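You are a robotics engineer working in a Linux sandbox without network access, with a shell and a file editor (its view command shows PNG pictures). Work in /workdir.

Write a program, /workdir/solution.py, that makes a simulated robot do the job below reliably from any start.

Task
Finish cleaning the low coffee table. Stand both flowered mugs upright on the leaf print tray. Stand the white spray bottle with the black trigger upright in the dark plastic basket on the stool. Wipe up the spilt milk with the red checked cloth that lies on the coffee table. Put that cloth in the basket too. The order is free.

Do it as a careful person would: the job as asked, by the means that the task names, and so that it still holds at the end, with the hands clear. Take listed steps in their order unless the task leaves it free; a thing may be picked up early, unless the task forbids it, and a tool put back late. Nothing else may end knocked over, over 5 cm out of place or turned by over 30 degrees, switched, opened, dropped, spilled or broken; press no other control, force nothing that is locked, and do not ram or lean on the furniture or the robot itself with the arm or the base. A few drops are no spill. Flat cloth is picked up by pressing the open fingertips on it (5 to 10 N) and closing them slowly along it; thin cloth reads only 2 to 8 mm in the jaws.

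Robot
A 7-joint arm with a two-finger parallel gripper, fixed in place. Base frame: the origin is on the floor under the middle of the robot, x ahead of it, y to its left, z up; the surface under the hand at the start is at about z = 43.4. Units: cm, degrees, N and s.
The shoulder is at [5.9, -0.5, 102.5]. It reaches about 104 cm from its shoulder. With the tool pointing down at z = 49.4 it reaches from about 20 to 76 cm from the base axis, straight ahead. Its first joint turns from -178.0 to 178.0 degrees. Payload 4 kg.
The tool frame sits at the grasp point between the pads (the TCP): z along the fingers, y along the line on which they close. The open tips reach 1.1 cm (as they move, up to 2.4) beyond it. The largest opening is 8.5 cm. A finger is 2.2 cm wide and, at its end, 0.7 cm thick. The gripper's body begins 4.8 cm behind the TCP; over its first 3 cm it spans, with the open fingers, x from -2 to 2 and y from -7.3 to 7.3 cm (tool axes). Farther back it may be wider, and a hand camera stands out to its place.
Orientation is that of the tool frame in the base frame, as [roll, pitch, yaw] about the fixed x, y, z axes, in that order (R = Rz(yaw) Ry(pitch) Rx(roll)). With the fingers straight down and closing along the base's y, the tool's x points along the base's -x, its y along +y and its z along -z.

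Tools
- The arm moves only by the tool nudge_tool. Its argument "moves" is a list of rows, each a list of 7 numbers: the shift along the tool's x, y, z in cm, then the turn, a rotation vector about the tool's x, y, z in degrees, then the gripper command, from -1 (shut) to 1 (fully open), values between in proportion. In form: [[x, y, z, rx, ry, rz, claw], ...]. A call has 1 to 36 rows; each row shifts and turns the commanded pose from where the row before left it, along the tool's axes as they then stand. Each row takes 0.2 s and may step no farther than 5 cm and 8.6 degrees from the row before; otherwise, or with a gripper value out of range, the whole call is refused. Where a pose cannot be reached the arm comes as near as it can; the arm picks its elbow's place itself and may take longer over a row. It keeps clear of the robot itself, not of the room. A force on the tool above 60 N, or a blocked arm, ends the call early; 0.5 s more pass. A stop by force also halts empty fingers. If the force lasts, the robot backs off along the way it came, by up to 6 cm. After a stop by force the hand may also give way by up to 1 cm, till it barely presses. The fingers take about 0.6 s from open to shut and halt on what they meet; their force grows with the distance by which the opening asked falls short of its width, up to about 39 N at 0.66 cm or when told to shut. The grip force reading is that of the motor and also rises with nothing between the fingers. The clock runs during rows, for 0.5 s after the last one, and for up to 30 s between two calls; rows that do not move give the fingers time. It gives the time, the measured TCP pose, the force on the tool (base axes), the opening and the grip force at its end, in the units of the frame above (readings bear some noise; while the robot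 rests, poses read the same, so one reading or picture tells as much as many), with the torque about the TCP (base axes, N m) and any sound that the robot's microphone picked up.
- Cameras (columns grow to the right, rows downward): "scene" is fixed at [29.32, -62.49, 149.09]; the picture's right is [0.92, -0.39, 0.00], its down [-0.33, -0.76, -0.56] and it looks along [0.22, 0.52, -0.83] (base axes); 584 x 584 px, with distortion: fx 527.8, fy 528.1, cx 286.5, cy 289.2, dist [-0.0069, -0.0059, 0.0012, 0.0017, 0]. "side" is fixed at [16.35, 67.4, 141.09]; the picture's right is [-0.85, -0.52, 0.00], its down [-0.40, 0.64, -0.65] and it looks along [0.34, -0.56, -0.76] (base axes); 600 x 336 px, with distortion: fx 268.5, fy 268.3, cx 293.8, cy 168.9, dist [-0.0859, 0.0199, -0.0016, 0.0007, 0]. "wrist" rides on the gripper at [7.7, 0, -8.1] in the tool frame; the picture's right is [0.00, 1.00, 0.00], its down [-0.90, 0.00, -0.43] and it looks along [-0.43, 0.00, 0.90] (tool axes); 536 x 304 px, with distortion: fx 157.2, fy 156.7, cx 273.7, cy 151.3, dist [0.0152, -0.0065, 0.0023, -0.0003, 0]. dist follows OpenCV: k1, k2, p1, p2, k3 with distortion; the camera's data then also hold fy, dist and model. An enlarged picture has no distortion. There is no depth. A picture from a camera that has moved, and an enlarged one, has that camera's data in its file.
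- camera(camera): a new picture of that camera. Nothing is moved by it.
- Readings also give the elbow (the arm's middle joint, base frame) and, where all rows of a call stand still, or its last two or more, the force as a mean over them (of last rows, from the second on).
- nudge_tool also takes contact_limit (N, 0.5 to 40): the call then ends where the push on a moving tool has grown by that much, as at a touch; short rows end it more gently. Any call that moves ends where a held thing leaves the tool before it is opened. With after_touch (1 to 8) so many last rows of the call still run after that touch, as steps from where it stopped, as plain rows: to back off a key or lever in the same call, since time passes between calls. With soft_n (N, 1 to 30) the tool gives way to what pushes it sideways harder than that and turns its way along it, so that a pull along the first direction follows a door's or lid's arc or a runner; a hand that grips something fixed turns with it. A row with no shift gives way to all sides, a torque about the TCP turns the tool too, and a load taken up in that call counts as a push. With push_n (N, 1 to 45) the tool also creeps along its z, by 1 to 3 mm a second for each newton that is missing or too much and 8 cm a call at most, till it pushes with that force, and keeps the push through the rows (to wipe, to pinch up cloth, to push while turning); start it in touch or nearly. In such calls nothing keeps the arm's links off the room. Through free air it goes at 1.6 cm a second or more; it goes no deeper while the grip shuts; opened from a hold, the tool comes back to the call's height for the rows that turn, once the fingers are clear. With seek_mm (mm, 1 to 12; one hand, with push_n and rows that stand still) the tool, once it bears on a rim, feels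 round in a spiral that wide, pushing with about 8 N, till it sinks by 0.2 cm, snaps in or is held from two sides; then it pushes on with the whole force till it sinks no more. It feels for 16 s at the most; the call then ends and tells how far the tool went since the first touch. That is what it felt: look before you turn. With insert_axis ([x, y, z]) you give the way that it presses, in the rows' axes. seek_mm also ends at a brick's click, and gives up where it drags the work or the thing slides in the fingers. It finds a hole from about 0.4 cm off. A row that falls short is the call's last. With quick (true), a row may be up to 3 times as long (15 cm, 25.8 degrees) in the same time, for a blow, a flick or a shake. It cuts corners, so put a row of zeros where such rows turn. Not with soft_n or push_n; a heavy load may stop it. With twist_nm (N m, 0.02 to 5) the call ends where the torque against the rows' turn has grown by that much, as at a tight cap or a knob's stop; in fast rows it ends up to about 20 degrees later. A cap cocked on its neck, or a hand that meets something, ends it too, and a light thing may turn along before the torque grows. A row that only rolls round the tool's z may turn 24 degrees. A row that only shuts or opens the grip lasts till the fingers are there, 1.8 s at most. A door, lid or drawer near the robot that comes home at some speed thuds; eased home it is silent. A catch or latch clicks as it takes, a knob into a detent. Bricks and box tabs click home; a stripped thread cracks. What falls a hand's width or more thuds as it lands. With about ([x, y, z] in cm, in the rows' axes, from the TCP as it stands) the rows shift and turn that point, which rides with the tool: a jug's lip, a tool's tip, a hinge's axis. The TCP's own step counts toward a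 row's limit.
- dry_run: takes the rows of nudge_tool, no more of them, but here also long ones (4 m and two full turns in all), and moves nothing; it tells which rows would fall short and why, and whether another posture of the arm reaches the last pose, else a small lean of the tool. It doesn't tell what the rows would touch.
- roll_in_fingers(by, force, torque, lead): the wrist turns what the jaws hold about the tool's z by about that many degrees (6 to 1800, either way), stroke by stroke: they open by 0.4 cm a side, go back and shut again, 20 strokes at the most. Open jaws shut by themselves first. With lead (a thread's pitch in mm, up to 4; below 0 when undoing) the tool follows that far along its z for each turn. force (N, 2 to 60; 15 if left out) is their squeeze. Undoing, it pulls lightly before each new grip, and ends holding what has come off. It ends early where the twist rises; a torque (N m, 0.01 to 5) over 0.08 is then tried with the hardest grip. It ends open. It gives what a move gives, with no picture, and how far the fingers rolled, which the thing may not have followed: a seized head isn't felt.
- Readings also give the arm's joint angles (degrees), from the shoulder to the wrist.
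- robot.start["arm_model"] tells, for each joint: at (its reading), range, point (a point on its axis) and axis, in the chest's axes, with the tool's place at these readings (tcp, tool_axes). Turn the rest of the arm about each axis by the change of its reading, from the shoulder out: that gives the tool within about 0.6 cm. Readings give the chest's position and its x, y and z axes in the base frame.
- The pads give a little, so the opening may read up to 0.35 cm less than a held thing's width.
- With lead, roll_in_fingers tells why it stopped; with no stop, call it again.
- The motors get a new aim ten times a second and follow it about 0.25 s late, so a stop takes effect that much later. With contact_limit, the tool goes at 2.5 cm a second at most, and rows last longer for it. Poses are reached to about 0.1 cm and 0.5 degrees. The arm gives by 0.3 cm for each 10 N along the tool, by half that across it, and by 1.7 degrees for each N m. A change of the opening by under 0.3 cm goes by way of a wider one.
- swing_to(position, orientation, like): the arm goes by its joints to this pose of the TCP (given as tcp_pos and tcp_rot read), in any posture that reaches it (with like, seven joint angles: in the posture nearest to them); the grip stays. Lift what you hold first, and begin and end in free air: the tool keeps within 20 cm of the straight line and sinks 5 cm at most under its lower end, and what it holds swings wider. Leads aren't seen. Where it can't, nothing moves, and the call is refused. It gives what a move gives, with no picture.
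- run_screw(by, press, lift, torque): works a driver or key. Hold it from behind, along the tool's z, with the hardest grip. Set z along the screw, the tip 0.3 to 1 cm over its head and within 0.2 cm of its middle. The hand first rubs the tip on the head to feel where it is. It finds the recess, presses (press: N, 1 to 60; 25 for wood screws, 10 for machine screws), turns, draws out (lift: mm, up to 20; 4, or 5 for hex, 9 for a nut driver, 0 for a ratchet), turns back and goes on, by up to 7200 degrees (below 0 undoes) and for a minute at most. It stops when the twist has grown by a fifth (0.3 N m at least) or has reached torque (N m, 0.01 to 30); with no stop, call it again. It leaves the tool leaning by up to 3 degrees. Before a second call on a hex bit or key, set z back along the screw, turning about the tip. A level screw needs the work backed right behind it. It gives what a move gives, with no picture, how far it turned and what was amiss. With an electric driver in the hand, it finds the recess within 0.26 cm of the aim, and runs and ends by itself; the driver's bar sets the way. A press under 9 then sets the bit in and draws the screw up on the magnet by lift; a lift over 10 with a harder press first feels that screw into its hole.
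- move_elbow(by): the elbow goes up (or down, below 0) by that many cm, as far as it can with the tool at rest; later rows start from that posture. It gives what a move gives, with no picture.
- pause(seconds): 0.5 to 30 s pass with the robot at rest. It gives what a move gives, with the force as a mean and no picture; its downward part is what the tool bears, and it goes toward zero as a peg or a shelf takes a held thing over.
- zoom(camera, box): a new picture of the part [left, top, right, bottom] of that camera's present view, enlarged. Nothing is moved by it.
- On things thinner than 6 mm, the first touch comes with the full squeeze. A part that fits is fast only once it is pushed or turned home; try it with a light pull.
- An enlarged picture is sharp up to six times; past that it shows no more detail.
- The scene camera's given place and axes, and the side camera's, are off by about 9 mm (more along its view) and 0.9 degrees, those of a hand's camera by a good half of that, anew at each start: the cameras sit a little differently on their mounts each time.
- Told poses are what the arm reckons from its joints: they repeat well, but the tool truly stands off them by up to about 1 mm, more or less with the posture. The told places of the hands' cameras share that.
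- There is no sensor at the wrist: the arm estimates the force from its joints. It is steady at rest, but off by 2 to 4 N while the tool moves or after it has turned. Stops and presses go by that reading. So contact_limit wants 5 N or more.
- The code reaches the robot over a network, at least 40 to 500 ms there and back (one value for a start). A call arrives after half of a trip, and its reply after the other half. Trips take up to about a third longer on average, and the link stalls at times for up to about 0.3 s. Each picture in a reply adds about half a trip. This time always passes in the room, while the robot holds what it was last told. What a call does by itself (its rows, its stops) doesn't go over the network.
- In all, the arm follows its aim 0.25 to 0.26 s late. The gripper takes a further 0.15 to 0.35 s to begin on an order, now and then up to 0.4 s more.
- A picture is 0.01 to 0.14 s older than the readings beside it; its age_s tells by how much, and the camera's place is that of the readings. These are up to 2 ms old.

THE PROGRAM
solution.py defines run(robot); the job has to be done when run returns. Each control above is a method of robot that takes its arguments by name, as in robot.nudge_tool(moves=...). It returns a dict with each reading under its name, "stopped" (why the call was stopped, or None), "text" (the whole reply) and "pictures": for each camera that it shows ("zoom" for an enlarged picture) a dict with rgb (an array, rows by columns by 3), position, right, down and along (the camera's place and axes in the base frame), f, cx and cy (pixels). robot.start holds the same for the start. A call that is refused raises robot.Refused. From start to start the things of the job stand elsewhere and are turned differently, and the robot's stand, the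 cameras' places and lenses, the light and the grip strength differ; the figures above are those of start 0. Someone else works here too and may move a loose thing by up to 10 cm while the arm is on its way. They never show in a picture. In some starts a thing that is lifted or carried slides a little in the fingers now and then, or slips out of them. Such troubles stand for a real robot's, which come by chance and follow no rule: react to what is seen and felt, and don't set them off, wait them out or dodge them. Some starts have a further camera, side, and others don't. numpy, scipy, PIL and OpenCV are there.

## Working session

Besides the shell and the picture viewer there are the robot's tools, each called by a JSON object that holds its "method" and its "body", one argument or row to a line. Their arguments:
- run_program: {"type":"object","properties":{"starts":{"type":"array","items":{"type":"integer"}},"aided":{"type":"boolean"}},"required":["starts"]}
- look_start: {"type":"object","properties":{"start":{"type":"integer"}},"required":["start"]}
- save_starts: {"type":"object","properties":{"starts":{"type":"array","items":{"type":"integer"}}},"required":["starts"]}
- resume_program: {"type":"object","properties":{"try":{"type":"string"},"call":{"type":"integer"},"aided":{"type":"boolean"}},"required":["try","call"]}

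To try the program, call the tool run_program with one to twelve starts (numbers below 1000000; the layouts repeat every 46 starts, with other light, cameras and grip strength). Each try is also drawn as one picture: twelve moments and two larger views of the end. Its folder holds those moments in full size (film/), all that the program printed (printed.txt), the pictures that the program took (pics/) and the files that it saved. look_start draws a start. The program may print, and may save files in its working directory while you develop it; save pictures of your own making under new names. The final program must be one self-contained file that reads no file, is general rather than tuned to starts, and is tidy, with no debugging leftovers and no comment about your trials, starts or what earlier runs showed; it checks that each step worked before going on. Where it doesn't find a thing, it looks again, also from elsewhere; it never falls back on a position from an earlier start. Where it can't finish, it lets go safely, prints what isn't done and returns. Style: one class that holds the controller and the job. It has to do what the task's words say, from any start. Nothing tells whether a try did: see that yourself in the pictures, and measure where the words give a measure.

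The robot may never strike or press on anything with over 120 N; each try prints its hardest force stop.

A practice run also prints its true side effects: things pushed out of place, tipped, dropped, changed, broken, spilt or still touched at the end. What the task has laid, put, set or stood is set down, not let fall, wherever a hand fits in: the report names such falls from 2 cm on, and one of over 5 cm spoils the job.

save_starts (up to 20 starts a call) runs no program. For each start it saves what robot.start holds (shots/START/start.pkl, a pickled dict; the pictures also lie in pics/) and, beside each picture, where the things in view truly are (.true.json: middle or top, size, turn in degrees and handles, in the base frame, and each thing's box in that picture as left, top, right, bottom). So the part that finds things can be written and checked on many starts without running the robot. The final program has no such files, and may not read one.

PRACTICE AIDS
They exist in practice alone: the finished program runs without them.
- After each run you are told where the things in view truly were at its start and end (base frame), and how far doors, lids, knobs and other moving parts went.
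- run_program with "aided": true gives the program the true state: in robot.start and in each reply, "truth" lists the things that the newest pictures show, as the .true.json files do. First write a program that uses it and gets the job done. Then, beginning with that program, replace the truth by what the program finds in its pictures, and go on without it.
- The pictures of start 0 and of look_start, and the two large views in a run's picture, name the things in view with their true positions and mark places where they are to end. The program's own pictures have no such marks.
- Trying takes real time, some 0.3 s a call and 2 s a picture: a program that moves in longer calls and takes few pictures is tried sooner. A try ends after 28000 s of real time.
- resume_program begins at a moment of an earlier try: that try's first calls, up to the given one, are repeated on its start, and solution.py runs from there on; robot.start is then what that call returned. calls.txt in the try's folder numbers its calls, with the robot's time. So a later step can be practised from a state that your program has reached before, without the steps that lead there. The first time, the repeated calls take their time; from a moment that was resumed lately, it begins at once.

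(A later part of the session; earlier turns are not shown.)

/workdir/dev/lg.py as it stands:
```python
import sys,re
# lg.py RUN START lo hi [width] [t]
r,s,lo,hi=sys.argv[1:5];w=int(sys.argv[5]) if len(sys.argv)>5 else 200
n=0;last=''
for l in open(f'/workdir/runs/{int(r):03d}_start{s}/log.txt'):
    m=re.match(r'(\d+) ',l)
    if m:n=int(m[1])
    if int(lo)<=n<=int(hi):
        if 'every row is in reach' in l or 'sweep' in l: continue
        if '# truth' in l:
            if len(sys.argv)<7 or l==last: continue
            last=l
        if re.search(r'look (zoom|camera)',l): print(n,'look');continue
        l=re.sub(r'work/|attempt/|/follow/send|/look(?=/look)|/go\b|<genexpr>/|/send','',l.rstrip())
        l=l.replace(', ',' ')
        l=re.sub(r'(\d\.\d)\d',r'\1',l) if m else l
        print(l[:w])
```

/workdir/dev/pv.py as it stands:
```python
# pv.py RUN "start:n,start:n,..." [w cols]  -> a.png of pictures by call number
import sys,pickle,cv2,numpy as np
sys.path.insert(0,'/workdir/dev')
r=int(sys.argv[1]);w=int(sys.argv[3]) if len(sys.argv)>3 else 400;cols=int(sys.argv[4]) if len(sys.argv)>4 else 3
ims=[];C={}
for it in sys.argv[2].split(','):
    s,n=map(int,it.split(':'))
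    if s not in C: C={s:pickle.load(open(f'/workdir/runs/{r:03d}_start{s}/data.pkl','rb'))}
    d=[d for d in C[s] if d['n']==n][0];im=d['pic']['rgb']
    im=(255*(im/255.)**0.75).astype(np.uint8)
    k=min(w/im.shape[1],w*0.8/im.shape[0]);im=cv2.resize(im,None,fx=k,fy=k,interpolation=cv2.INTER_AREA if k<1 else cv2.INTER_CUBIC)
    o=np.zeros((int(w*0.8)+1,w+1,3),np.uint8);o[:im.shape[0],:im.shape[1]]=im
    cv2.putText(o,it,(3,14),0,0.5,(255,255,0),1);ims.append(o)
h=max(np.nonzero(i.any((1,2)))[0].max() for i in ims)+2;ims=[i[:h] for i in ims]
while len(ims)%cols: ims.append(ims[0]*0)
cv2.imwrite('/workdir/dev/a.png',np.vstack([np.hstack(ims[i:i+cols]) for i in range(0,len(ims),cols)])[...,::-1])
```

```bash
cd /workdir; for s in 1 4 22 5 9; do echo == $s; python3 dev/lg.py 18 $s 0 999 260 | grep -v '^ *#' | grep -v 'look$' | awk '/let_go/{if(!p)print prev2"\n"prev; p=1; next} {p=0; prev2=prev; prev=$0}' | grep -v 'locate/inspect/hover\|set_down/travel\|set_down [0-9]  t' | head -12; done
```

```text
== 1
368 wipe_up/pinch_cloth/grip 16 {'push_n': 8} t 553.9 [53.1 15.4 45.9] [-179.8 -0.3 18.1] F [3.5 -1.2 8.0] w 0.1 35.1 j [16 83 -2 82 9 14 -7] mean force: [1.9 -0.7 9.5]
370 wipe_up/wipe/travel 16  t 558.1 [71.6 15.2 66.2] [-180.0 -9.8 13.4] F [-0.1 0.2 1.3] w 0.1 34.5 j [11 68 -4 64 6 38 -4]
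401 wipe_up/wipe 6 {'push_n': 6} t 626.4 [71.9 15.6 46.3] [-180.0 -10.3 13.1] F [-0.8 2.3 5.7] w 0.7 30.1 j [8 93 -13 48 23 31 -12]
403 wipe_up/milk_left/milk_left/travel 16  t 630.5 [53.4 20.8 75.6] [179.6 -27.9 -16.1] F [-2.0 -1.8 -0.4] w 0.7 29.3 j [57 48 30 113 7 6 -62]
414 wipe_up/milk_left/milk_left/travel 11  t 650.2 [57.9 2.9 75.8] [179.9 -28.0 43.8] F [-1.2 2.7 0.5] w 3.0 0.1 j [-40 57 -47 111 68 15 -6]
417 stow_cloth/pinch_cloth/locate_cloth/hover/travel 6  t 652.6 [46.8 15.7 80.0] [179.8 -15.7 21.4] F [-1.3 1.5 1.2] w 8.5 0.0 j [8 33 -17 123 46 13 -44]
417 stow_cloth/pinch_cloth/locate_cloth/hover/travel 6  t 652.6 [46.8 15.7 80.0] [179.8 -15.7 21.4] F [-1.3 1.5 1.2] w 8.5 0.0 j [8 33 -17 123 46 13 -44]
436 stow_cloth/pinch_cloth/locate_cloth/hover/travel 21  t 679.0 [47.1 15.5 79.8] [179.6 -16.2 21.0] F [-1.2 0.6 0.2] w 8.5 0.0 j [12 33 -11 123 38 11 -37]
436 stow_cloth/pinch_cloth/locate_cloth/hover/travel 21  t 679.0 [47.1 15.5 79.8] [179.6 -16.2 21.0] F [-1.2 0.6 0.2] w 8.5 0.0 j [12 33 -11 123 38 11 -37]
455 stow_cloth/pinch_cloth/locate_cloth/hover/travel 21  t 706.0 [46.6 15.7 79.9] [179.8 -15.9 21.2] F [-0.5 0.5 0.4] w 8.5 0.1 j [14 32 -10 124 32 10 -31]
455 stow_cloth/pinch_cloth/locate_cloth/hover/travel 21  t 706.0 [46.6 15.7 79.9] [179.8 -15.9 21.2] F [-0.5 0.5 0.4] w 8.5 0.1 j [14 32 -10 124 32 10 -31]
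474 stow_cloth/pinch_cloth/locate_cloth/hover/travel 21  t 733.7 [47.0 15.4 80.0] [179.8 -16.1 20.8] F [-2.0 -1.1 0.1] w 8.5 0.0 j [16 32 -6 123 23 10 -22]
== 4
70 put_away/pick_up/follow 10 {'contact_limit': 12} t 110.6 [20.2 26.2 64.3] [179.6 -70.0 133.5] F [-0.8 -1.3 1.5] w 5.0 0.0 j [-32 107 -49 107 27 40 115] stopped in row 10: the force on the tool changed by as much as was asked; the commanded pose now lies on 
71 put_away/pick_up/follow 2 {'contact_limit': 12} t 111.9 [20.2 26.2 64.3] [179.3 -69.6 133.8] F [-0.7 0.0 0.2] w 5.0 0.0 j [-32 107 -49 107 28 40 114] stopped in row 2: the force on the tool changed by as much as was asked; the commanded pose now lies on the
84 put_away/pick_up/follow 10 {'contact_limit': 12} t 127.5 [20.1 26.2 64.4] [-179.5 -70.4 132.2] F [0.3 -2.0 0.5] w 5.0 0.0 j [-33 108 -50 107 29 41 113] stopped in row 10: the force on the tool changed by as much as was asked; the commanded pose now lies on 
85 put_away/pick_up/follow 2 {'contact_limit': 12} t 128.8 [20.1 26.2 64.3] [-179.6 -70.0 132.7] F [-0.4 1.0 1.9] w 5.0 0.0 j [-33 108 -50 107 29 41 113] stopped in row 2: the force on the tool changed by as much as was asked; the commanded pose now lies on th
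98 put_away/pick_up/follow 10 {'contact_limit': 12} t 144.8 [20.1 26.3 64.3] [179.9 -70.1 133.0] F [1.3 -0.3 -0.1] w 5.0 0.1 j [-34 108 -50 107 30 41 112] stopped in row 10: the force on the tool changed by as much as was asked; the commanded pose now lies on 
99 put_away/pick_up/follow 2 {'contact_limit': 12} t 146.2 [20.1 26.2 64.3] [179.6 -69.8 133.2] F [0.5 -0.3 3.4] w 5.0 0.1 j [-33 108 -50 107 30 41 112] stopped in row 2: the force on the tool changed by as much as was asked; the commanded pose now lies on the
213 wipe_up/pinch_cloth/grip 16 {'push_n': 8} t 317.7 [26.6 48.6 45.9] [-179.8 -0.6 66.9] F [1.4 0.5 5.8] w 0.2 5.2 j [70 85 7 76 -20 20 16] mean force: [1.0 0.4 8.5]
215 wipe_up/wipe/travel 16  t 322.0 [39.9 61.3 65.9] [179.8 -19.6 61.2] F [1.3 -2.2 -0.2] w 0.2 4.2 j [66 68 9 71 -20 23 14]
== 22
219 wipe_up/milk_left/milk_left/travel 16  t 360.2 [38.9 11.2 75.8] [-179.7 -27.3 93.5] F [1.4 2.6 -3.2] w 3.0 0.3 j [15 44 28 128 107 -48 -12]
222 wipe_up/pinch_cloth/locate_cloth/hover/travel 10  t 363.5 [47.4 40.0 79.5] [179.8 -15.2 44.2] F [0.3 1.0 -4.0] w 8.5 0.1 j [80 60 66 97 106 -56 -125]
242 wipe_up/milk_left/milk_left/travel 15  t 379.6 [39.0 11.5 76.0] [179.6 -28.5 93.7] F [0.7 2.3 -1.1] w 8.5 0.0 j [42 72 78 129 96 -98 -2] heard: thud
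245 wipe_up/pinch_cloth/locate_cloth/hover/travel 10  t 383.0 [47.4 40.3 80.3] [-180.0 -16.1 43.9] F [1.3 1.3 0.6] w 8.5 0.0 j [82 63 72 98 102 -61 -124]
271 wipe_up/milk_left/milk_left/best_of/best_of/can_follow dry_run {} would fall short: row 13 14 15 16 17 18 19 20 21 22 23 28 (row 13: joint 7 at its end (1 is at the shoulder); short by 4.1 cm and 1.0 degrees; another posture of the arm reaches the last po
273 wipe_up/milk_left/milk_left/travel 27  t 409.6 [19.3 29.0 75.5] [179.5 -19.9 3.5] F [1.3 0.4 -0.7] w 8.5 0.1 j [134 73 84 138 95 -54 -173]
289 wipe_up/milk_left/milk_left/travel 15  t 419.0 [39.0 11.3 75.9] [-179.9 -28.4 93.3] F [1.2 3.0 -2.0] w 8.5 0.1 j [41 71 77 129 96 -97 -2]
292 wipe_up/pinch_cloth/locate_cloth/hover/travel 10  t 422.4 [47.4 40.2 80.0] [-179.9 -16.0 44.1] F [0.7 0.4 -0.5] w 8.5 0.1 j [83 64 74 98 100 -62 -123]
292 wipe_up/pinch_cloth/locate_cloth/hover/travel 10  t 422.4 [47.4 40.2 80.0] [-179.9 -16.0 44.1] F [0.7 0.4 -0.5] w 8.5 0.1 j [83 64 74 98 100 -62 -123]
349 put_away/set_down 19  t 496.4 [42.4 22.9 106.1] [179.9 -19.9 3.9] F [-0.8 0.9 -3.6] w 2.1 26.5 j [102 44 113 103 134 -77 -162]
369 put_away/set_down 19  t 533.1 [41.1 23.0 105.9] [-179.8 -30.0 2.8] F [-0.6 -0.8 -4.4] w 2.1 26.3 j [114 46 119 113 133 -64 -163]
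389 put_away/set_down 19  t 570.4 [40.7 23.0 105.9] [-179.5 -30.2 16.5] F [1.1 -0.6 -3.6] w 2.1 25.9 j [116 40 121 116 130 -62 -145]
== 5
201 wipe_up/release/release/grip 6  t 297.4 [37.7 47.6 49.3] [-179.9 -14.0 52.5] F [1.7 0.2 1.4] w 3.0 0.1 j [58 80 2 84 -32 2 26] mean force: [1.0 0.7 0.4]
202 wipe_up/release/release 8  t 299.5 [37.3 47.2 56.5] [-180.0 -14.9 52.5] F [0.9 -0.5 -2.3] w 3.0 0.0 j [59 70 3 93 -31 2 25]
243 put_away/set_down 30  t 357.2 [1.0 65.0 105.9] [179.7 -0.3 146.4] F [1.0 0.8 -3.5] w 2.0 34.4 j [95 61 46 2 -46 118 52] out of reach approached as far as the arm can: row 4 (row 4: joint 4 6 at its end (1 is at the shoulder); short by 1.7 cm and 0.0 degree
262 put_away/set_down 19  t 389.0 [32.9 43.2 79.8] [177.1 -12.4 130.6] F [0.0 -1.9 -0.3] w 0.0 27.0 j [83 51 53 100 -63 60 129] stopped in row 7: the held thing left the tool; the commanded pose is now the measured one
274 put_away/pick_up/grip 3  t 407.1 [32.7 42.5 63.7] [-179.7 -10.0 124.2] F [-0.6 -0.4 1.1] w 2.1 32.8 j [79 69 44 98 -79 51 133] mean force: [-0.5 -0.5 1.0]
293 put_away/set_down 19  t 435.4 [33.2 44.5 79.9] [176.5 -12.7 122.8] F [0.9 1.0 -1.2] w 0.0 24.0 j [85 53 56 100 -67 60 122] stopped in row 7: the held thing left the tool; the commanded pose is now the measured one
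== 9
```

```bash
cd /workdir; cat runs/018*/log.txt | grep -o 'stopped in row.*' | sed 's/row [0-9]*/row N/' | sort | uniq -c; cat runs/018*/log.txt | grep -o 'out of reach.*' | head -2; for s in 1 4 12 9 5 22; do echo == $s; python3 dev/lg.py 18 $s 0 999 150 | grep 'MILK\|wipe_up/wipe \|TOUCH cloth\|TOUCH  \|pinch_cloth/grip' | head -14 | cut -c1-140; done
```

```text
     64 stopped in row N: the force on the tool changed by as much as was asked; the commanded pose now lies on the row's line, as far along as the tool got
      4 stopped in row N: the held thing left the tool; the commanded pose is now the measured one
out of reach, approached as far as the arm can: row 4 (row 4: joint 4, 6 at its end (1 is at the shoulder); short by 1.7 cm and 0.0 degrees)
== 1
   # MILK 58.54
   # TOUCH  0.26
368 wipe_up/pinch_cloth/grip 16 {'push_n': 8} t 553.9 [53.1 15.4 45.9] [-179.8 -0.3 18.1] F [3.5 -1.2 8.0] w 0.1 35.1 j [16 83 -2 82 9 14 -7
   # TOUCH cloth 0.69
   # MILK 59.24
   # TOUCH  0.49
392 wipe_up/pinch_cloth/grip 16 {'push_n': 8} t 596.2 [51.6 17.4 46.3] [179.6 0.2 21.1] F [-0.1 -1.1 8.4] w 0.7 31.5 j [16 83 -7 84 30 15 -2
396 wipe_up/wipe 10  t 604.5 [71.5 15.1 48.9] [-179.8 -10.1 13.2] F [-0.7 -0.1 1.2] w 0.7 29.2 j [7 89 -13 52 24 30 -14]
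   # TOUCH cloth 0.73
399 wipe_up/wipe 36 {'push_n': 6} t 616.8 [76.7 15.1 46.4] [179.7 -10.0 13.1] F [-2.1 -3.7 3.0] w 0.7 29.6 j [9 101 -17 25 21 45 -5]
400 wipe_up/wipe 36 {'push_n': 6} t 624.6 [71.5 12.8 46.3] [180.0 -9.9 13.1] F [-5.0 1.4 7.1] w 0.7 30.0 j [6 92 -13 50 24 30 -11]
401 wipe_up/wipe 6 {'push_n': 6} t 626.4 [71.9 15.6 46.3] [-180.0 -10.3 13.1] F [-0.8 2.3 5.7] w 0.7 30.1 j [8 93 -13 48 23 31 -12]
   # TOUCH cloth 1.02
   # MILK 0.0
== 4
   # MILK 59.42
   # TOUCH  0.25
213 wipe_up/pinch_cloth/grip 16 {'push_n': 8} t 317.7 [26.6 48.6 45.9] [-179.8 -0.6 66.9] F [1.4 0.5 5.8] w 0.2 5.2 j [70 85 7 76 -20 20 16]
   # TOUCH cloth 0.58
   # MILK 59.67
   # TOUCH  0.35
238 wipe_up/pinch_cloth/grip 16 {'push_n': 8} t 366.0 [24.4 49.1 46.0] [180.0 -0.2 69.6] F [-1.7 -0.6 8.0] w 0.8 20.5 j [69 84 -1 76 2 19 -1
242 wipe_up/wipe 10  t 374.8 [40.0 61.1 49.0] [179.8 -19.8 61.1] F [-0.7 -2.1 0.6] w 0.8 19.4 j [61 88 0 59 2 14 -1]
   # TOUCH cloth 0.38
245 wipe_up/wipe 36 {'push_n': 6} t 387.3 [44.9 61.1 46.3] [-179.8 -19.5 60.6] F [-1.6 -0.5 1.3] w 0.8 19.7 j [55 94 -5 46 6 21 1]
246 wipe_up/wipe 36 {'push_n': 6} t 395.1 [39.6 59.8 46.1] [-179.2 -20.3 60.6] F [-7.3 2.3 13.1] w 0.8 20.0 j [58 90 -4 59 10 10 -7]
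247 wipe_up/wipe 6 {'push_n': 6} t 396.9 [39.8 61.7 46.1] [-179.7 -20.1 60.7] F [-1.4 1.8 5.9] w 0.8 19.5 j [60 92 -3 54 10 15 -8]
   # MILK 0.0
== 12
   # MILK 60.01
   # TOUCH  0.25
219 wipe_up/pinch_cloth/grip 16 {'push_n': 8} t 360.1 [62.1 9.6 45.9] [-179.9 -0.2 9.5] F [0.4 -1.1 8.6] w 0.2 7.1 j [9 87 -2 65 3 28 -2] me
223 wipe_up/wipe 10  t 368.7 [42.8 9.5 48.9] [180.0 -0.1 14.6] F [0.0 1.0 0.5] w 0.2 7.0 j [15 78 0 108 4 -6 -4]
   # TOUCH cloth 0.48
226 wipe_up/wipe 36 {'push_n': 6} t 381.1 [48.2 9.0 46.1] [179.6 0.3 14.6] F [-1.5 -0.7 6.2] w 0.2 7.3 j [12 82 0 95 7 4 -4]
227 wipe_up/wipe 36 {'push_n': 6} t 388.9 [43.4 7.2 46.1] [179.9 0.6 14.6] F [-2.9 1.1 5.7] w 0.2 6.7 j [12 82 1 104 9 -5 -6]
228 wipe_up/wipe 5 {'push_n': 6} t 390.4 [43.3 9.7 46.1] [180.0 0.1 14.7] F [0.6 4.1 4.7] w 0.2 7.2 j [15 82 1 104 7 -6 -8]
   # MILK 0.0
== 9
   # MILK 0.0
   # TOUCH  0.27
332 stow_cloth/pinch_cloth/grip 16 {'push_n': 8} t 498.3 [57.7 -5.7 45.9] [-179.9 -0.5 -5.9] F [1.1 -0.2 7.7] w 0.2 26.4 j [-8 84 -2 77 6 18
== 5
   # MILK 61.47
   # TOUCH  0.27
190 wipe_up/pinch_cloth/grip 16 {'push_n': 8} t 259.9 [39.6 47.5 45.9] [180.0 -0.5 54.7] F [-0.3 -1.2 8.9] w 0.2 33.5 j [67 90 26 62 -47 37 
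192 wipe_up/wipe 16  t 264.5 [47.1 54.3 51.4] [-179.9 -14.8 53.1] F [0.0 -1.4 -0.6] w 0.2 34.0 j [64 86 24 61 -51 28 33]
193 wipe_up/wipe 4  t 265.8 [47.1 54.3 48.8] [-179.9 -14.9 53.1] F [0.7 -0.8 0.9] w 0.2 33.8 j [63 89 24 58 -51 27 32]
   # TOUCH cloth 0.34
196 wipe_up/wipe 36 {'push_n': 6} t 278.1 [52.2 54.4 46.1] [180.0 -14.7 52.7] F [-0.2 -1.7 0.1] w 0.2 34.0 j [57 96 23 42 -41 33 24]
197 wipe_up/wipe 36 {'push_n': 6} t 285.9 [46.9 52.8 46.1] [-179.4 -15.2 52.6] F [-3.7 0.7 12.0] w 0.2 33.8 j [57 90 12 58 -34 19 26]
198 wipe_up/wipe 6 {'push_n': 6} t 287.7 [47.2 55.0 46.1] [-179.7 -15.3 52.6] F [-0.3 1.6 3.9] w 0.2 34.2 j [59 92 15 53 -34 23 21]
   # MILK 0.0
== 22
   # MILK 59.98
   # TOUCH  0.24
203 wipe_up/pinch_cloth/grip 16 {'push_n': 8} t 314.5 [45.7 37.9 45.9] [179.6 -0.3 44.0] F [-1.7 1.7 8.1] w 0.4 3.3 j [41 86 -4 70 12 24 -8]
205 wipe_up/wipe 17  t 319.3 [37.5 30.1 51.6] [180.0 0.1 43.5] F [1.4 0.3 0.4] w 0.2 27.1 j [43 74 -1 100 12 6 -11]
206 wipe_up/wipe 4  t 320.7 [37.5 30.1 48.9] [180.0 0.0 43.5] F [-0.7 -1.0 1.9] w 0.2 26.9 j [43 78 -1 97 11 5 -11]
   # TOUCH cloth 0.08
208 wipe_up/wipe 36 {'push_n': 6} t 332.1 [42.8 29.9 45.9] [180.0 0.2 43.6] F [-1.0 -1.4 6.4] w 0.2 26.7 j [37 83 -3 86 14 11 -8]
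209 wipe_up/wipe 36 {'push_n': 6} t 339.9 [38.0 28.1 45.9] [-179.7 0.2 43.7] F [-2.1 1.2 7.3] w 0.2 26.7 j [40 82 -1 96 14 2 -11]
210 wipe_up/wipe 5 {'push_n': 6} t 341.4 [37.7 30.6 45.9] [-179.7 -0.2 43.8] F [0.5 3.9 4.8] w 0.2 26.5 j [43 82 -1 94 13 4 -12]
   # MILK 547.9
   # MILK 85.7
   # MILK 57.78
```

View /workdir/runs/018_start5/film.png

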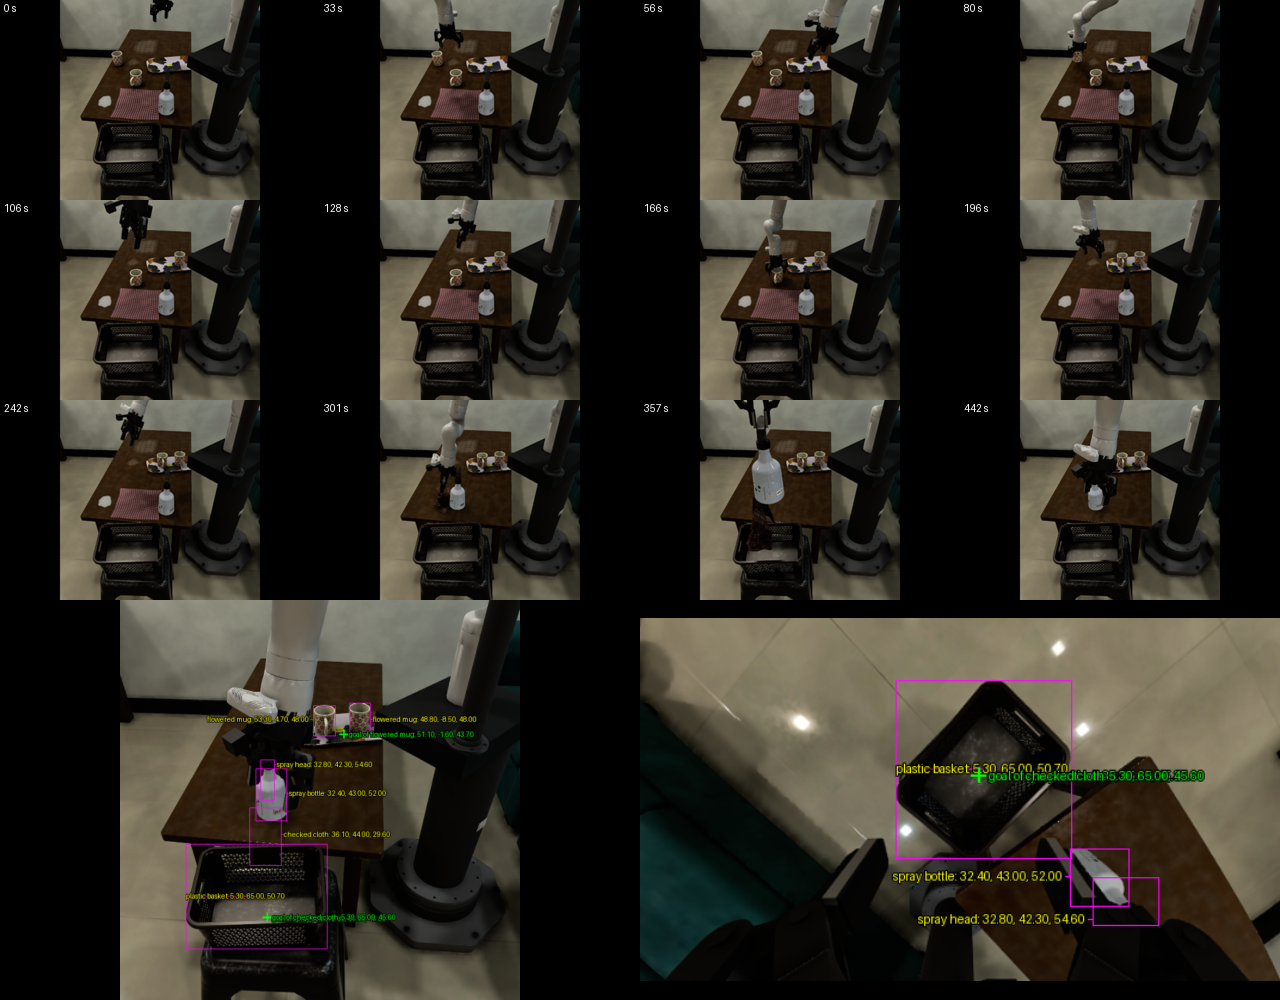

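```bash
cd /workdir; python3 dev/lg.py 18 5 199 262 165 t | grep -v 'truth mug' | cut -c1-165 | grep -v 'hover\|look$\|# best'; python3 dev/lg.py 18 5 185 262 400 t | grep -o 'bot([^)]*)' | uniq
```

```text
199 wipe_up 25  t 293.3 [37.6 47.6 49.2] [-179.9 -14.0 52.6] F [2.9 3.3 8.9] w 0.2 34.1 j [58 80 2 84 -32 2 26]
200 wipe_up/release/peek zoom {'camera': 'scene' 'box': [92 217 294 419]}
201 wipe_up/release/release/grip 6  t 297.4 [37.7 47.6 49.3] [-179.9 -14.0 52.5] F [1.7 0.2 1.4] w 3.0 0.1 j [58 80 2 84 -32 2 26] mean force: [1.0 0.7 0.4]
202 wipe_up/release/release 8  t 299.5 [37.3 47.2 56.5] [-180.0 -14.9 52.5] F [0.9 -0.5 -2.3] w 3.0 0.0 j [59 70 3 93 -31 2 25]
203 let_go/grip 5  t 301.3 [37.3 47.3 56.5] [-180.0 -14.8 52.5] F [0.8 -0.2 -1.6] w 5.0 0.0 j [59 70 3 93 -31 3 25] mean force: [0.7 -0.2 -1.9]
204 let_go 11  t 304.1 [37.3 47.2 73.9] [-180.0 -14.8 52.5] F [1.1 -1.3 -1.1] w 5.0 0.0 j [67 49 15 99 -30 21 22]
206 wipe_up/milk_left/milk_left/travel 7  t 306.2 [30.1 48.3 76.0] [-179.9 -27.7 23.1] F [2.0 -0.8 -1.5] w 5.0 0.1 j [102 52 41 109 -44 13 -14]
209 wipe_up/milk_left/milk_left/travel 11  t 309.5 [45.3 36.9 75.9] [-180.0 -27.9 83.4] F [0.2 -0.6 0.3] w 5.0 0.2 j [9 52 -33 107 17 9 40]
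   # MILK 0.0
   # SEE bottle False [18.7 32.7] 314 moved 0.0 score 0.29 sup 0.78 g -0.00  ERR 16.58 0
   # SEE bottle False [18.7 32.7] 314 moved 0.0 score 0.29 sup 0.78 g -0.00  ERR 16.58 0
   # SEE bottle True [32.  42.1] 237 moved 16.3 score 0.33 sup 0.79 g 0.07  ERR 0.29 -77
   # SEE bottle True [32.2 42.3] 312 moved 0.4 score 0.29 sup 0.79 g 0.01  ERR 0.06 -2
224 put_away/pick_up/travel 13  t 330.4 [32.2 42.4 70.6] [179.9 0.1 131.9] F [-0.9 -0.4 0.0] w 5.0 0.1 j [84 60 44 97 -54 47 117]
226 put_away/pick_up 3  t 331.7 [32.3 42.4 68.5] [179.9 0.0 131.9] F [-2.0 -0.5 1.2] w 5.0 0.1 j [83 62 42 97 -56 45 118]
227 put_away/pick_up/follow 10 {'contact_limit': 12} t 334.2 [32.3 42.4 63.7] [179.9 0.1 131.9] F [1.0 1.6 0.2] w 5.0 0.0 j [82 67 39 96 -61 41 121]
228 put_away/pick_up/grip 7  t 337.6 [32.3 42.4 63.7] [179.9 0.0 131.9] F [0.4 1.6 0.3] w 2.1 16.6 j [82 67 38 96 -61 41 121] mean force: [0.4 1.7 0.1]
229 put_away/pick_up/grip 3  t 339.0 [32.3 42.4 63.7] [179.9 0.0 131.9] F [0.5 1.3 0.3] w 2.1 32.5 j [82 67 38 96 -61 41 121] mean force: [0.5 1.4 0.3]
230 put_away/set_down 5  t 341.1 [32.3 42.4 66.8] [179.8 -0.1 132.0] F [0.1 0.3 -2.3] w 2.0 33.5 j [82 63 40 97 -58 43 119]
232 put_away/set_down 19  t 345.6 [32.2 42.3 106.0] [179.9 -0.1 132.0] F [1.7 0.2 -5.1] w 2.0 34.3 j [91 34 62 72 -30 90 98]
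233 put_away/set_down/travel 15  t 349.2 [2.0 61.0 105.9] [-180.0 0.0 153.8] F [0.0 0.1 -4.1] w 2.0 34.0 j [108 49 51 36 -38 104 74]
   # SEE basket True [ 3.5 65.7] 47 moved 1.9 score 0.20 sup 0.71 g 0.14 held ERR 1.94 -4
236 put_away/set_down 3  t 350.8 [2.0 61.0 106.0] [-180.0 0.0 153.7] F [-0.1 -0.3 -4.1] w 2.0 34.1 j [108 49 51 36 -38 104 74] mean force: [-0.1 -0.2 -4.0]
237 put_away/set_down/travel 4  t 352.1 [-0.0 61.8 106.0] [-179.9 0.1 145.8] F [0.2 -0.2 -4.7] w 2.0 33.9 j [108 51 51 31 -39 107 63]
   # SEE basket True [ 2.6 66.5] 47 moved 1.3 score 0.15 sup 0.58 g 0.12 held ERR 3.14 -4
240 put_away/set_down 3  t 353.9 [-0.0 61.8 106.0] [-179.9 0.1 145.9] F [0.5 0.1 -4.4] w 2.0 33.8 j [108 51 51 31 -39 107 63] mean force: [0.3 0.0 -4.3]
241 put_away/set_down/travel 3  t 355.2 [-1.0 62.7 106.0] [-180.0 0.1 146.3] F [0.4 0.2 -3.6] w 2.0 33.9 j [106 53 50 25 -40 109 60]
   # SEE basket True [ 2.4 67. ] 52 moved 0.5 score 0.15 sup 0.52 g 0.14 held ERR 3.49 1
243 put_away/set_down 30  t 357.2 [1.0 65.0 105.9] [179.7 -0.3 146.4] F [1.0 0.8 -3.5] w 2.0 34.4 j [95 61 46 2 -46 118 52] out of reach approached as far as the arm
244 let_go 28  t 363.4 [32.3 42.3 67.4] [179.7 0.0 131.9] F [0.4 1.0 -3.8] w 2.0 34.1 j [85 64 45 97 -61 46 122]
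245 let_go/touch_down/touch_down 17 {'contact_limit': 6} t 365.1 [32.3 42.3 66.8] [179.7 0.0 131.9] F [-0.2 -1.0 -3.5] w 2.0 34.0 j [84 65 44 97 -61 46 122] stopped 
246 let_go/touch_down/touch_down 15 {'contact_limit': 6} t 366.2 [32.3 42.3 66.8] [179.7 -0.1 131.9] F [0.0 0.2 -2.8] w 2.0 33.7 j [84 64 44 97 -61 45 122] stopped i
   # TOUCH bottle 3.0
247 let_go/release/peek zoom {'camera': 'scene' 'box': [111 134 336 359]}
248 let_go/release/release/grip 6  t 368.3 [32.4 42.3 66.7] [-180.0 0.0 131.9] F [-0.3 0.8 0.6] w 5.0 0.1 j [84 65 44 96 -61 46 121] mean force: [-0.2 0.6 0.2]
249 let_go/release/release 8  t 370.4 [32.3 42.4 74.8] [-180.0 -0.1 131.9] F [1.0 0.4 -0.1] w 5.0 0.1 j [87 56 49 97 -53 52 116]
   # SEE bottle True [32.4 42.3] 310 moved 0.2 score 0.30 sup 0.77 g -0.00  ERR 0.13 -2
254 put_away/pick_up/travel 13  t 377.9 [32.4 42.2 70.7] [-179.9 -9.8 130.0] F [1.3 0.9 0.2] w 5.0 0.0 j [79 60 45 100 -68 53 132]
256 put_away/pick_up 3  t 379.2 [32.4 42.2 68.5] [-179.9 -9.9 130.0] F [1.1 2.0 1.2] w 5.0 0.0 j [78 62 43 100 -70 51 133]
257 put_away/pick_up/follow 10 {'contact_limit': 12} t 381.7 [32.4 42.1 63.8] [-179.8 -9.9 130.0] F [0.5 -1.8 0.1] w 5.0 0.1 j [76 67 40 98 -75 48 137]
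258 put_away/pick_up/grip 7  t 383.9 [32.4 42.1 63.8] [-179.9 -9.9 130.0] F [0.4 -1.9 0.3] w 2.1 16.1 j [76 67 40 99 -75 48 137] mean force: [0.4 -1.6 0.3]
259 put_away/pick_up/grip 3  t 385.4 [32.4 42.1 63.8] [-179.9 -9.9 130.1] F [0.4 -1.7 0.3] w 2.1 32.7 j [76 67 40 99 -75 48 137] mean force: [0.4 -1.7 0.3]
260 put_away/set_down 5  t 387.0 [32.4 42.2 66.4] [-179.6 -10.2 129.9] F [0.1 -1.2 -11.2] w 2.0 34.5 j [77 64 42 99 -72 50 135]
262 put_away/set_down 19  t 389.0 [32.9 43.2 79.8] [177.1 -12.4 130.6] F [0.0 -1.9 -0.3] w 0.0 27.0 j [83 51 53 100 -63 60 129] stopped in row 7: the held thing left
bot(18.6 32.7 43.4 y315 t0)
bot(32.2 42.3 43.4 y314 t0)
bot(2.1 60.9 82.5 y334 t1)
bot(0.1 61.6 82.6 y326 t1)
bot(-0.9 62.5 82.6 y326 t1)
bot(32.3 42.2 43.4 y312 t0)
```

```bash
cd /workdir; for s in 1 4 12 5 9; do grep -E '^[0-9]+ .*look (zoom|camera)' runs/018_start$s/log.txt | grep 'milk_left\|pinch_cloth\|work/inspect' | grep -v sweep | awk -v s=$s '{n=split($2,a,"/"); printf "%s:%s %s; ", s,$1,a[n-2]}'; echo; done
```

```text
1:356 milk_left; 1:359 milk_left; 1:362 locate_cloth; 1:365 pinch_cloth; 1:379 milk_left; 1:382 milk_left; 1:385 locate_cloth; 1:388 pinch_cloth; 1:412 milk_left; 1:415 milk_left; 1:418 locate_cloth; 1:437 locate_cloth; 1:456 locate_cloth; 1:475 locate_cloth; 
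4:200 milk_left; 4:203 milk_left; 4:206 locate_cloth; 4:210 pinch_cloth; 4:224 milk_left; 4:227 milk_left; 4:230 locate_cloth; 4:234 pinch_cloth; 4:250 milk_left; 4:253 milk_left; 4:263 inspect; 
12:207 milk_left; 12:210 milk_left; 12:213 locate_cloth; 12:216 pinch_cloth; 12:231 milk_left; 12:234 milk_left; 12:244 inspect; 
5:177 milk_left; 5:180 milk_left; 5:183 locate_cloth; 5:187 pinch_cloth; 5:207 milk_left; 5:210 milk_left; 5:298 inspect; 
9:319 milk_left; 9:322 milk_left; 9:325 locate_cloth; 9:329 pinch_cloth; 9:342 inspect; 
```

```bash
cd /workdir; python3 dev/pv.py 18 1:385,1:412,1:418,4:250,4:253,4:263,12:231,12:244,5:207,5:210,9:342,1:359 400 3
```

```text
(no output)
```

View /workdir/dev/a.png

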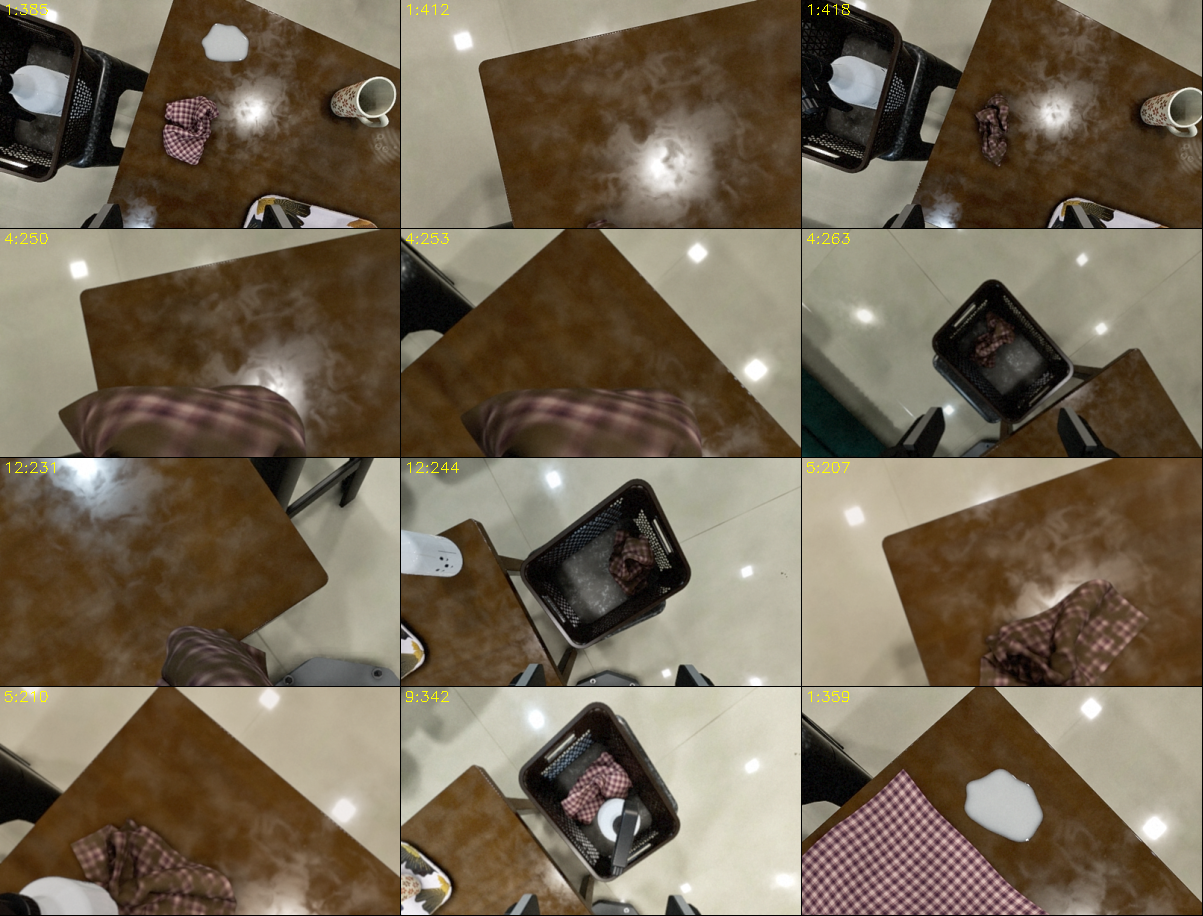

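```bash
cd /workdir; for s in 5 9; do python3 dev/lg.py 18 $s 0 240 230 | grep -B9 -A1 'left the tool' | grep -v 'look$\|# best' | cut -c1-215; echo; done; grep -h 'TOUCH mug\|TOUCH bottle' runs/018*/log.txt | awk '{printf "%s %s; ",$3,$4}'
```

```text
93 put_away/pick_up/travel 12  t 137.6 [49.6 30.1 57.3] [-179.7 -0.1 98.9] F [-1.6 0.7 -1.1] w 8.5 0.1 j [34 70 0 84 -1 26 66]
94 put_away/pick_up/travel 3  t 138.7 [49.6 30.0 56.0] [-179.8 -0.2 98.8] F [-1.8 0.3 -0.3] w 8.5 0.1 j [34 72 0 84 -1 25 66]
96 put_away/pick_up 3  t 140.0 [49.6 30.0 53.8] [-179.8 -0.2 98.8] F [-1.3 1.6 -1.1] w 8.5 0.0 j [34 75 0 82 -1 24 65]
97 put_away/pick_up/follow 10 {'contact_limit': 12} t 142.5 [49.6 30.1 49.1] [-179.8 -0.2 98.8] F [0.6 0.2 -0.4] w 8.5 0.1 j [34 81 0 78 0 22 65]
98 put_away/pick_up/grip 7  t 144.7 [49.5 30.0 49.0] [-179.7 -0.2 98.8] F [0.6 0.0 -0.5] w 7.3 12.6 j [34 81 0 78 0 22 65] mean force: [0.1 -0.2 -0.3]
99 put_away/pick_up/grip 3  t 146.1 [49.6 30.0 49.0] [-179.7 -0.2 98.8] F [0.5 0.0 -0.5] w 7.3 32.4 j [34 81 0 78 0 22 65] mean force: [0.4 -0.0 -0.4]
100 put_away/set_down 5  t 147.6 [49.6 30.1 52.1] [-179.7 -0.1 98.8] F [0.2 -0.2 -2.1] w 7.3 32.6 j [34 77 0 80 0 23 65]
102 put_away/set_down/travel 18  t 149.9 [52.0 24.4 60.9] [180.0 0.0 78.5] F [1.7 -1.9 1.1] w 0.0 26.9 j [30 65 4 89 -7 26 57] stopped in row 8: the held thing left the tool; the commanded pose is now the measured o
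103 let_go/grip 5  t 152.6 [51.9 24.5 60.9] [180.0 0.0 78.7] F [1.1 -1.1 -0.2] w 2.0 0.0 j [30 65 4 89 -7 26 57] mean force: [1.1 -1.0 -0.0]

45 put_away/pick_up/travel 14  t 67.4 [81.6 -10.1 70.5] [-171.8 0.1 -90.7] F [-1.9 -2.1 1.7] w 5.0 0.2 j [-5 81 20 25 -22 68 -77]
47 put_away/pick_up 3  t 68.8 [81.6 -10.1 68.5] [-171.9 0.0 -91.2] F [0.5 -2.0 1.2] w 5.0 0.1 j [-5 83 20 23 -22 67 -78]
48 put_away/pick_up/follow 10 {'contact_limit': 12} t 71.4 [81.5 -10.0 63.5] [-172.0 0.1 -91.2] F [-2.3 0.7 0.6] w 4.9 0.0 j [-5 88 20 20 -23 65 -78]
49 put_away/pick_up/grip 7  t 74.7 [81.4 -10.1 63.7] [-172.7 0.1 -91.1] F [-1.8 0.0 3.2] w 2.3 21.6 j [-6 89 20 18 -22 67 -79] mean force: [-1.8 0.1 0.7]
50 put_away/pick_up/grip 3  t 75.9 [81.4 -10.1 63.7] [-172.7 0.1 -91.1] F [-1.8 -0.3 3.1] w 2.3 22.0 j [-6 89 20 18 -22 67 -79] mean force: [-1.8 -0.2 3.0]
51 put_away/set_down 5  t 77.7 [81.5 -10.0 66.5] [-171.9 0.0 -91.1] F [-1.8 0.4 -2.3] w 2.1 23.6 j [-5 84 20 23 -22 66 -78]
53 put_away/set_down/travel 20  t 80.0 [80.6 -12.7 79.1] [-172.7 -0.5 -88.5] F [-0.9 -2.5 0.7] w 0.0 19.4 j [-7 75 19 23 -20 77 -74] stopped in row 8: the held thing left the tool; the commanded pose is now the meas
54 let_go/grip 5  t 82.2 [80.6 -12.3 79.1] [-172.6 -0.1 -88.1] F [-0.3 0.0 0.0] w 2.0 0.1 j [-7 75 19 23 -20 77 -74] mean force: [-0.1 -0.1 0.0]

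bottle 0.05; mug -0.02; mug -0.8; mug 3.38; mug -0.5; mug -0.25; mug -0.11; mug -0.1; mug -0.04; mug 0.02; mug -0.03; mug 0.09; mug 2.17; mug -0.05; mug 0.06; mug 0.07; bottle 0.13; bottle 0.08; bottle 0.01; bottle 0.0; mug -0.28; mug -0.05; mug -0.11; mug -0.05; bottle 3.0; bottle 1.37; bottle 0.07; mug -0.06; mug -0.12; mug -0.04; mug 0.03; mug -0.02; 
```

```bash
cd /workdir; python3 dev/lg.py 18 5 92 108 300 t | grep 'truth' | cut -c1-130;  python3 dev/lg.py 18 9 44 60 300 t | grep 'truth' | cut -c1-150; for s in 1 4 12 22 5 9; do python3 dev/lg.py 18 $s 0 999 200 | grep -B3 -A1 'TOUCH mug \(3.38\|2.17\|-0.8\|-0.5\)' | sed "s/^/$s: /; s/put_away.set_down.//; s/touch_down.touch_down/td/" | cut -c1-150; done
```

```text
   # truth mug(47.9 -6.8 43.7 y-61 t0) tra(51.1 -1.6 43.4 y-122 t0) mug(49.5 30.0 43.4 y114 t0) bot(18.6 32.7 43.4 y315 t0) bas(5.
   # truth mug(47.9 -6.8 43.7 y-61 t0) tra(51.1 -1.6 43.4 y-122 t0) mug(51.8 27.7 43.4 y132 t0) bot(18.6 32.7 43.4 y315 t0) bas(5.
   # truth mug(55.0 36.4 43.4 y98 t0) tra(76.2 23.2 43.4 y95 t0) mug(47.4 13.7 43.4 y7 t0) bot(81.3 -10.0 43.4 y90 t0) bas(62.2 -40.1 43.4 y1 t0) clo(
   # truth mug(55.0 36.4 43.4 y98 t0) tra(76.2 23.2 43.4 y95 t0) mug(47.4 13.7 43.4 y7 t0) bot(83.1 -9.9 43.4 y89 t0) bas(62.2 -40.1 43.4 y1 t0) clo(5
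1:    # SEE tray False [ 34.  -20.7] 92 moved 0.0 score 0.39 sup 0.93 g 0.03 held ERR 0.06 -1
1: 290 let_go 30  t 399.3 [68.2 -15.9 52.7] [179.6 -44.8 60.3] F [-2.1 -0.6 -0.5] w 7.1 33.8 j [-54 113 -79 44 49 56 91]
1: 291 let_go/td 17 {'contact_limit': 6} t 403.3 [68.3 -15.9 48.8] [179.9 -44.6 60.0] F [-0.6 1.1 3.0] w 7.1 32.6 j [-50 116 -80 36 47 58 96]
1:    # TOUCH mug -0.8
1: 292 let_go/release/release/grip 6  t 406.3 [68.4 -15.9 48.8] [180.0 -44.5 59.9] F [1.3 0.5 -2.4] w 8.5 0.0 j [-50 116 -80 36 47 57 96] mean force: 
1: --
1:    # SEE tray False [ 34.  -20.7] 92 moved 0.0 score 0.39 sup 0.93 g 0.03 held ERR 0.06 -1
1: 310 let_go 30  t 441.5 [68.5 -15.9 52.6] [179.8 -44.8 60.0] F [0.7 0.2 -3.0] w 7.3 34.3 j [-52 111 -74 43 42 55 93]
1: 311 let_go/td 17 {'contact_limit': 6} t 442.7 [68.6 -15.9 52.4] [179.8 -44.8 59.9] F [-1.0 -0.5 2.3] w 7.3 34.6 j [-52 112 -74 42 42 55 94] stopped
1:    # TOUCH mug 3.38
1: 312 let_go/release/release/grip 6  t 444.7 [68.5 -15.9 52.4] [-180.0 -45.1 59.9] F [-0.5 -2.4 1.5] w 8.5 0.1 j [-52 112 -74 42 42 55 94] mean force
1: --
1:    # SEE tray False [ 34.  -20.7] 92 moved 0.0 score 0.39 sup 0.93 g 0.03 held ERR 0.06 -1
1: 330 let_go 30  t 480.8 [68.6 -15.0 52.6] [-179.7 -45.1 59.6] F [1.4 -1.2 -2.1] w 7.0 29.7 j [-52 111 -74 44 43 54 92]
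1: 331 let_go/td 17 {'contact_limit': 6} t 485.0 [68.6 -15.2 48.6] [-179.8 -45.2 59.6] F [0.2 1.3 1.6] w 7.0 30.4 j [-49 115 -75 36 41 56 98] stopped 
1:    # TOUCH mug -0.5
1: 332 let_go/release/release/grip 6  t 487.8 [68.6 -15.2 48.5] [-179.9 -45.2 59.7] F [0.3 3.2 1.9] w 8.5 0.0 j [-49 115 -75 36 41 56 98] mean force: 
22: 127 let_go 17  t 184.1 [29.8 52.4 52.6] [-179.6 -34.9 46.8] F [0.0 -1.7 -1.7] w 7.3 26.3 j [76 80 3 100 -23 -34 -6]
22: 128 let_go/td 17 {'contact_limit': 6} t 186.2 [29.8 52.4 51.2] [-179.6 -34.9 46.8] F [-1.2 -0.2 0.2] w 7.3 26.1 j [76 82 3 99 -23 -34 -6] stopped 
22: 129 let_go/td 12 {'contact_limit': 6} t 187.3 [29.8 52.4 51.2] [-179.6 -34.9 46.8] F [-0.1 0.3 0.0] w 7.3 26.2 j [76 82 3 99 -23 -34 -6] stopped i
22:    # TOUCH mug 2.17
22: 130 let_go/release/release/grip 6  t 189.3 [29.8 52.4 51.3] [-179.9 -35.1 46.9] F [0.9 0.8 0.5] w 8.4 0.0 j [76 82 3 99 -23 -34 -6] mean force: [0
```

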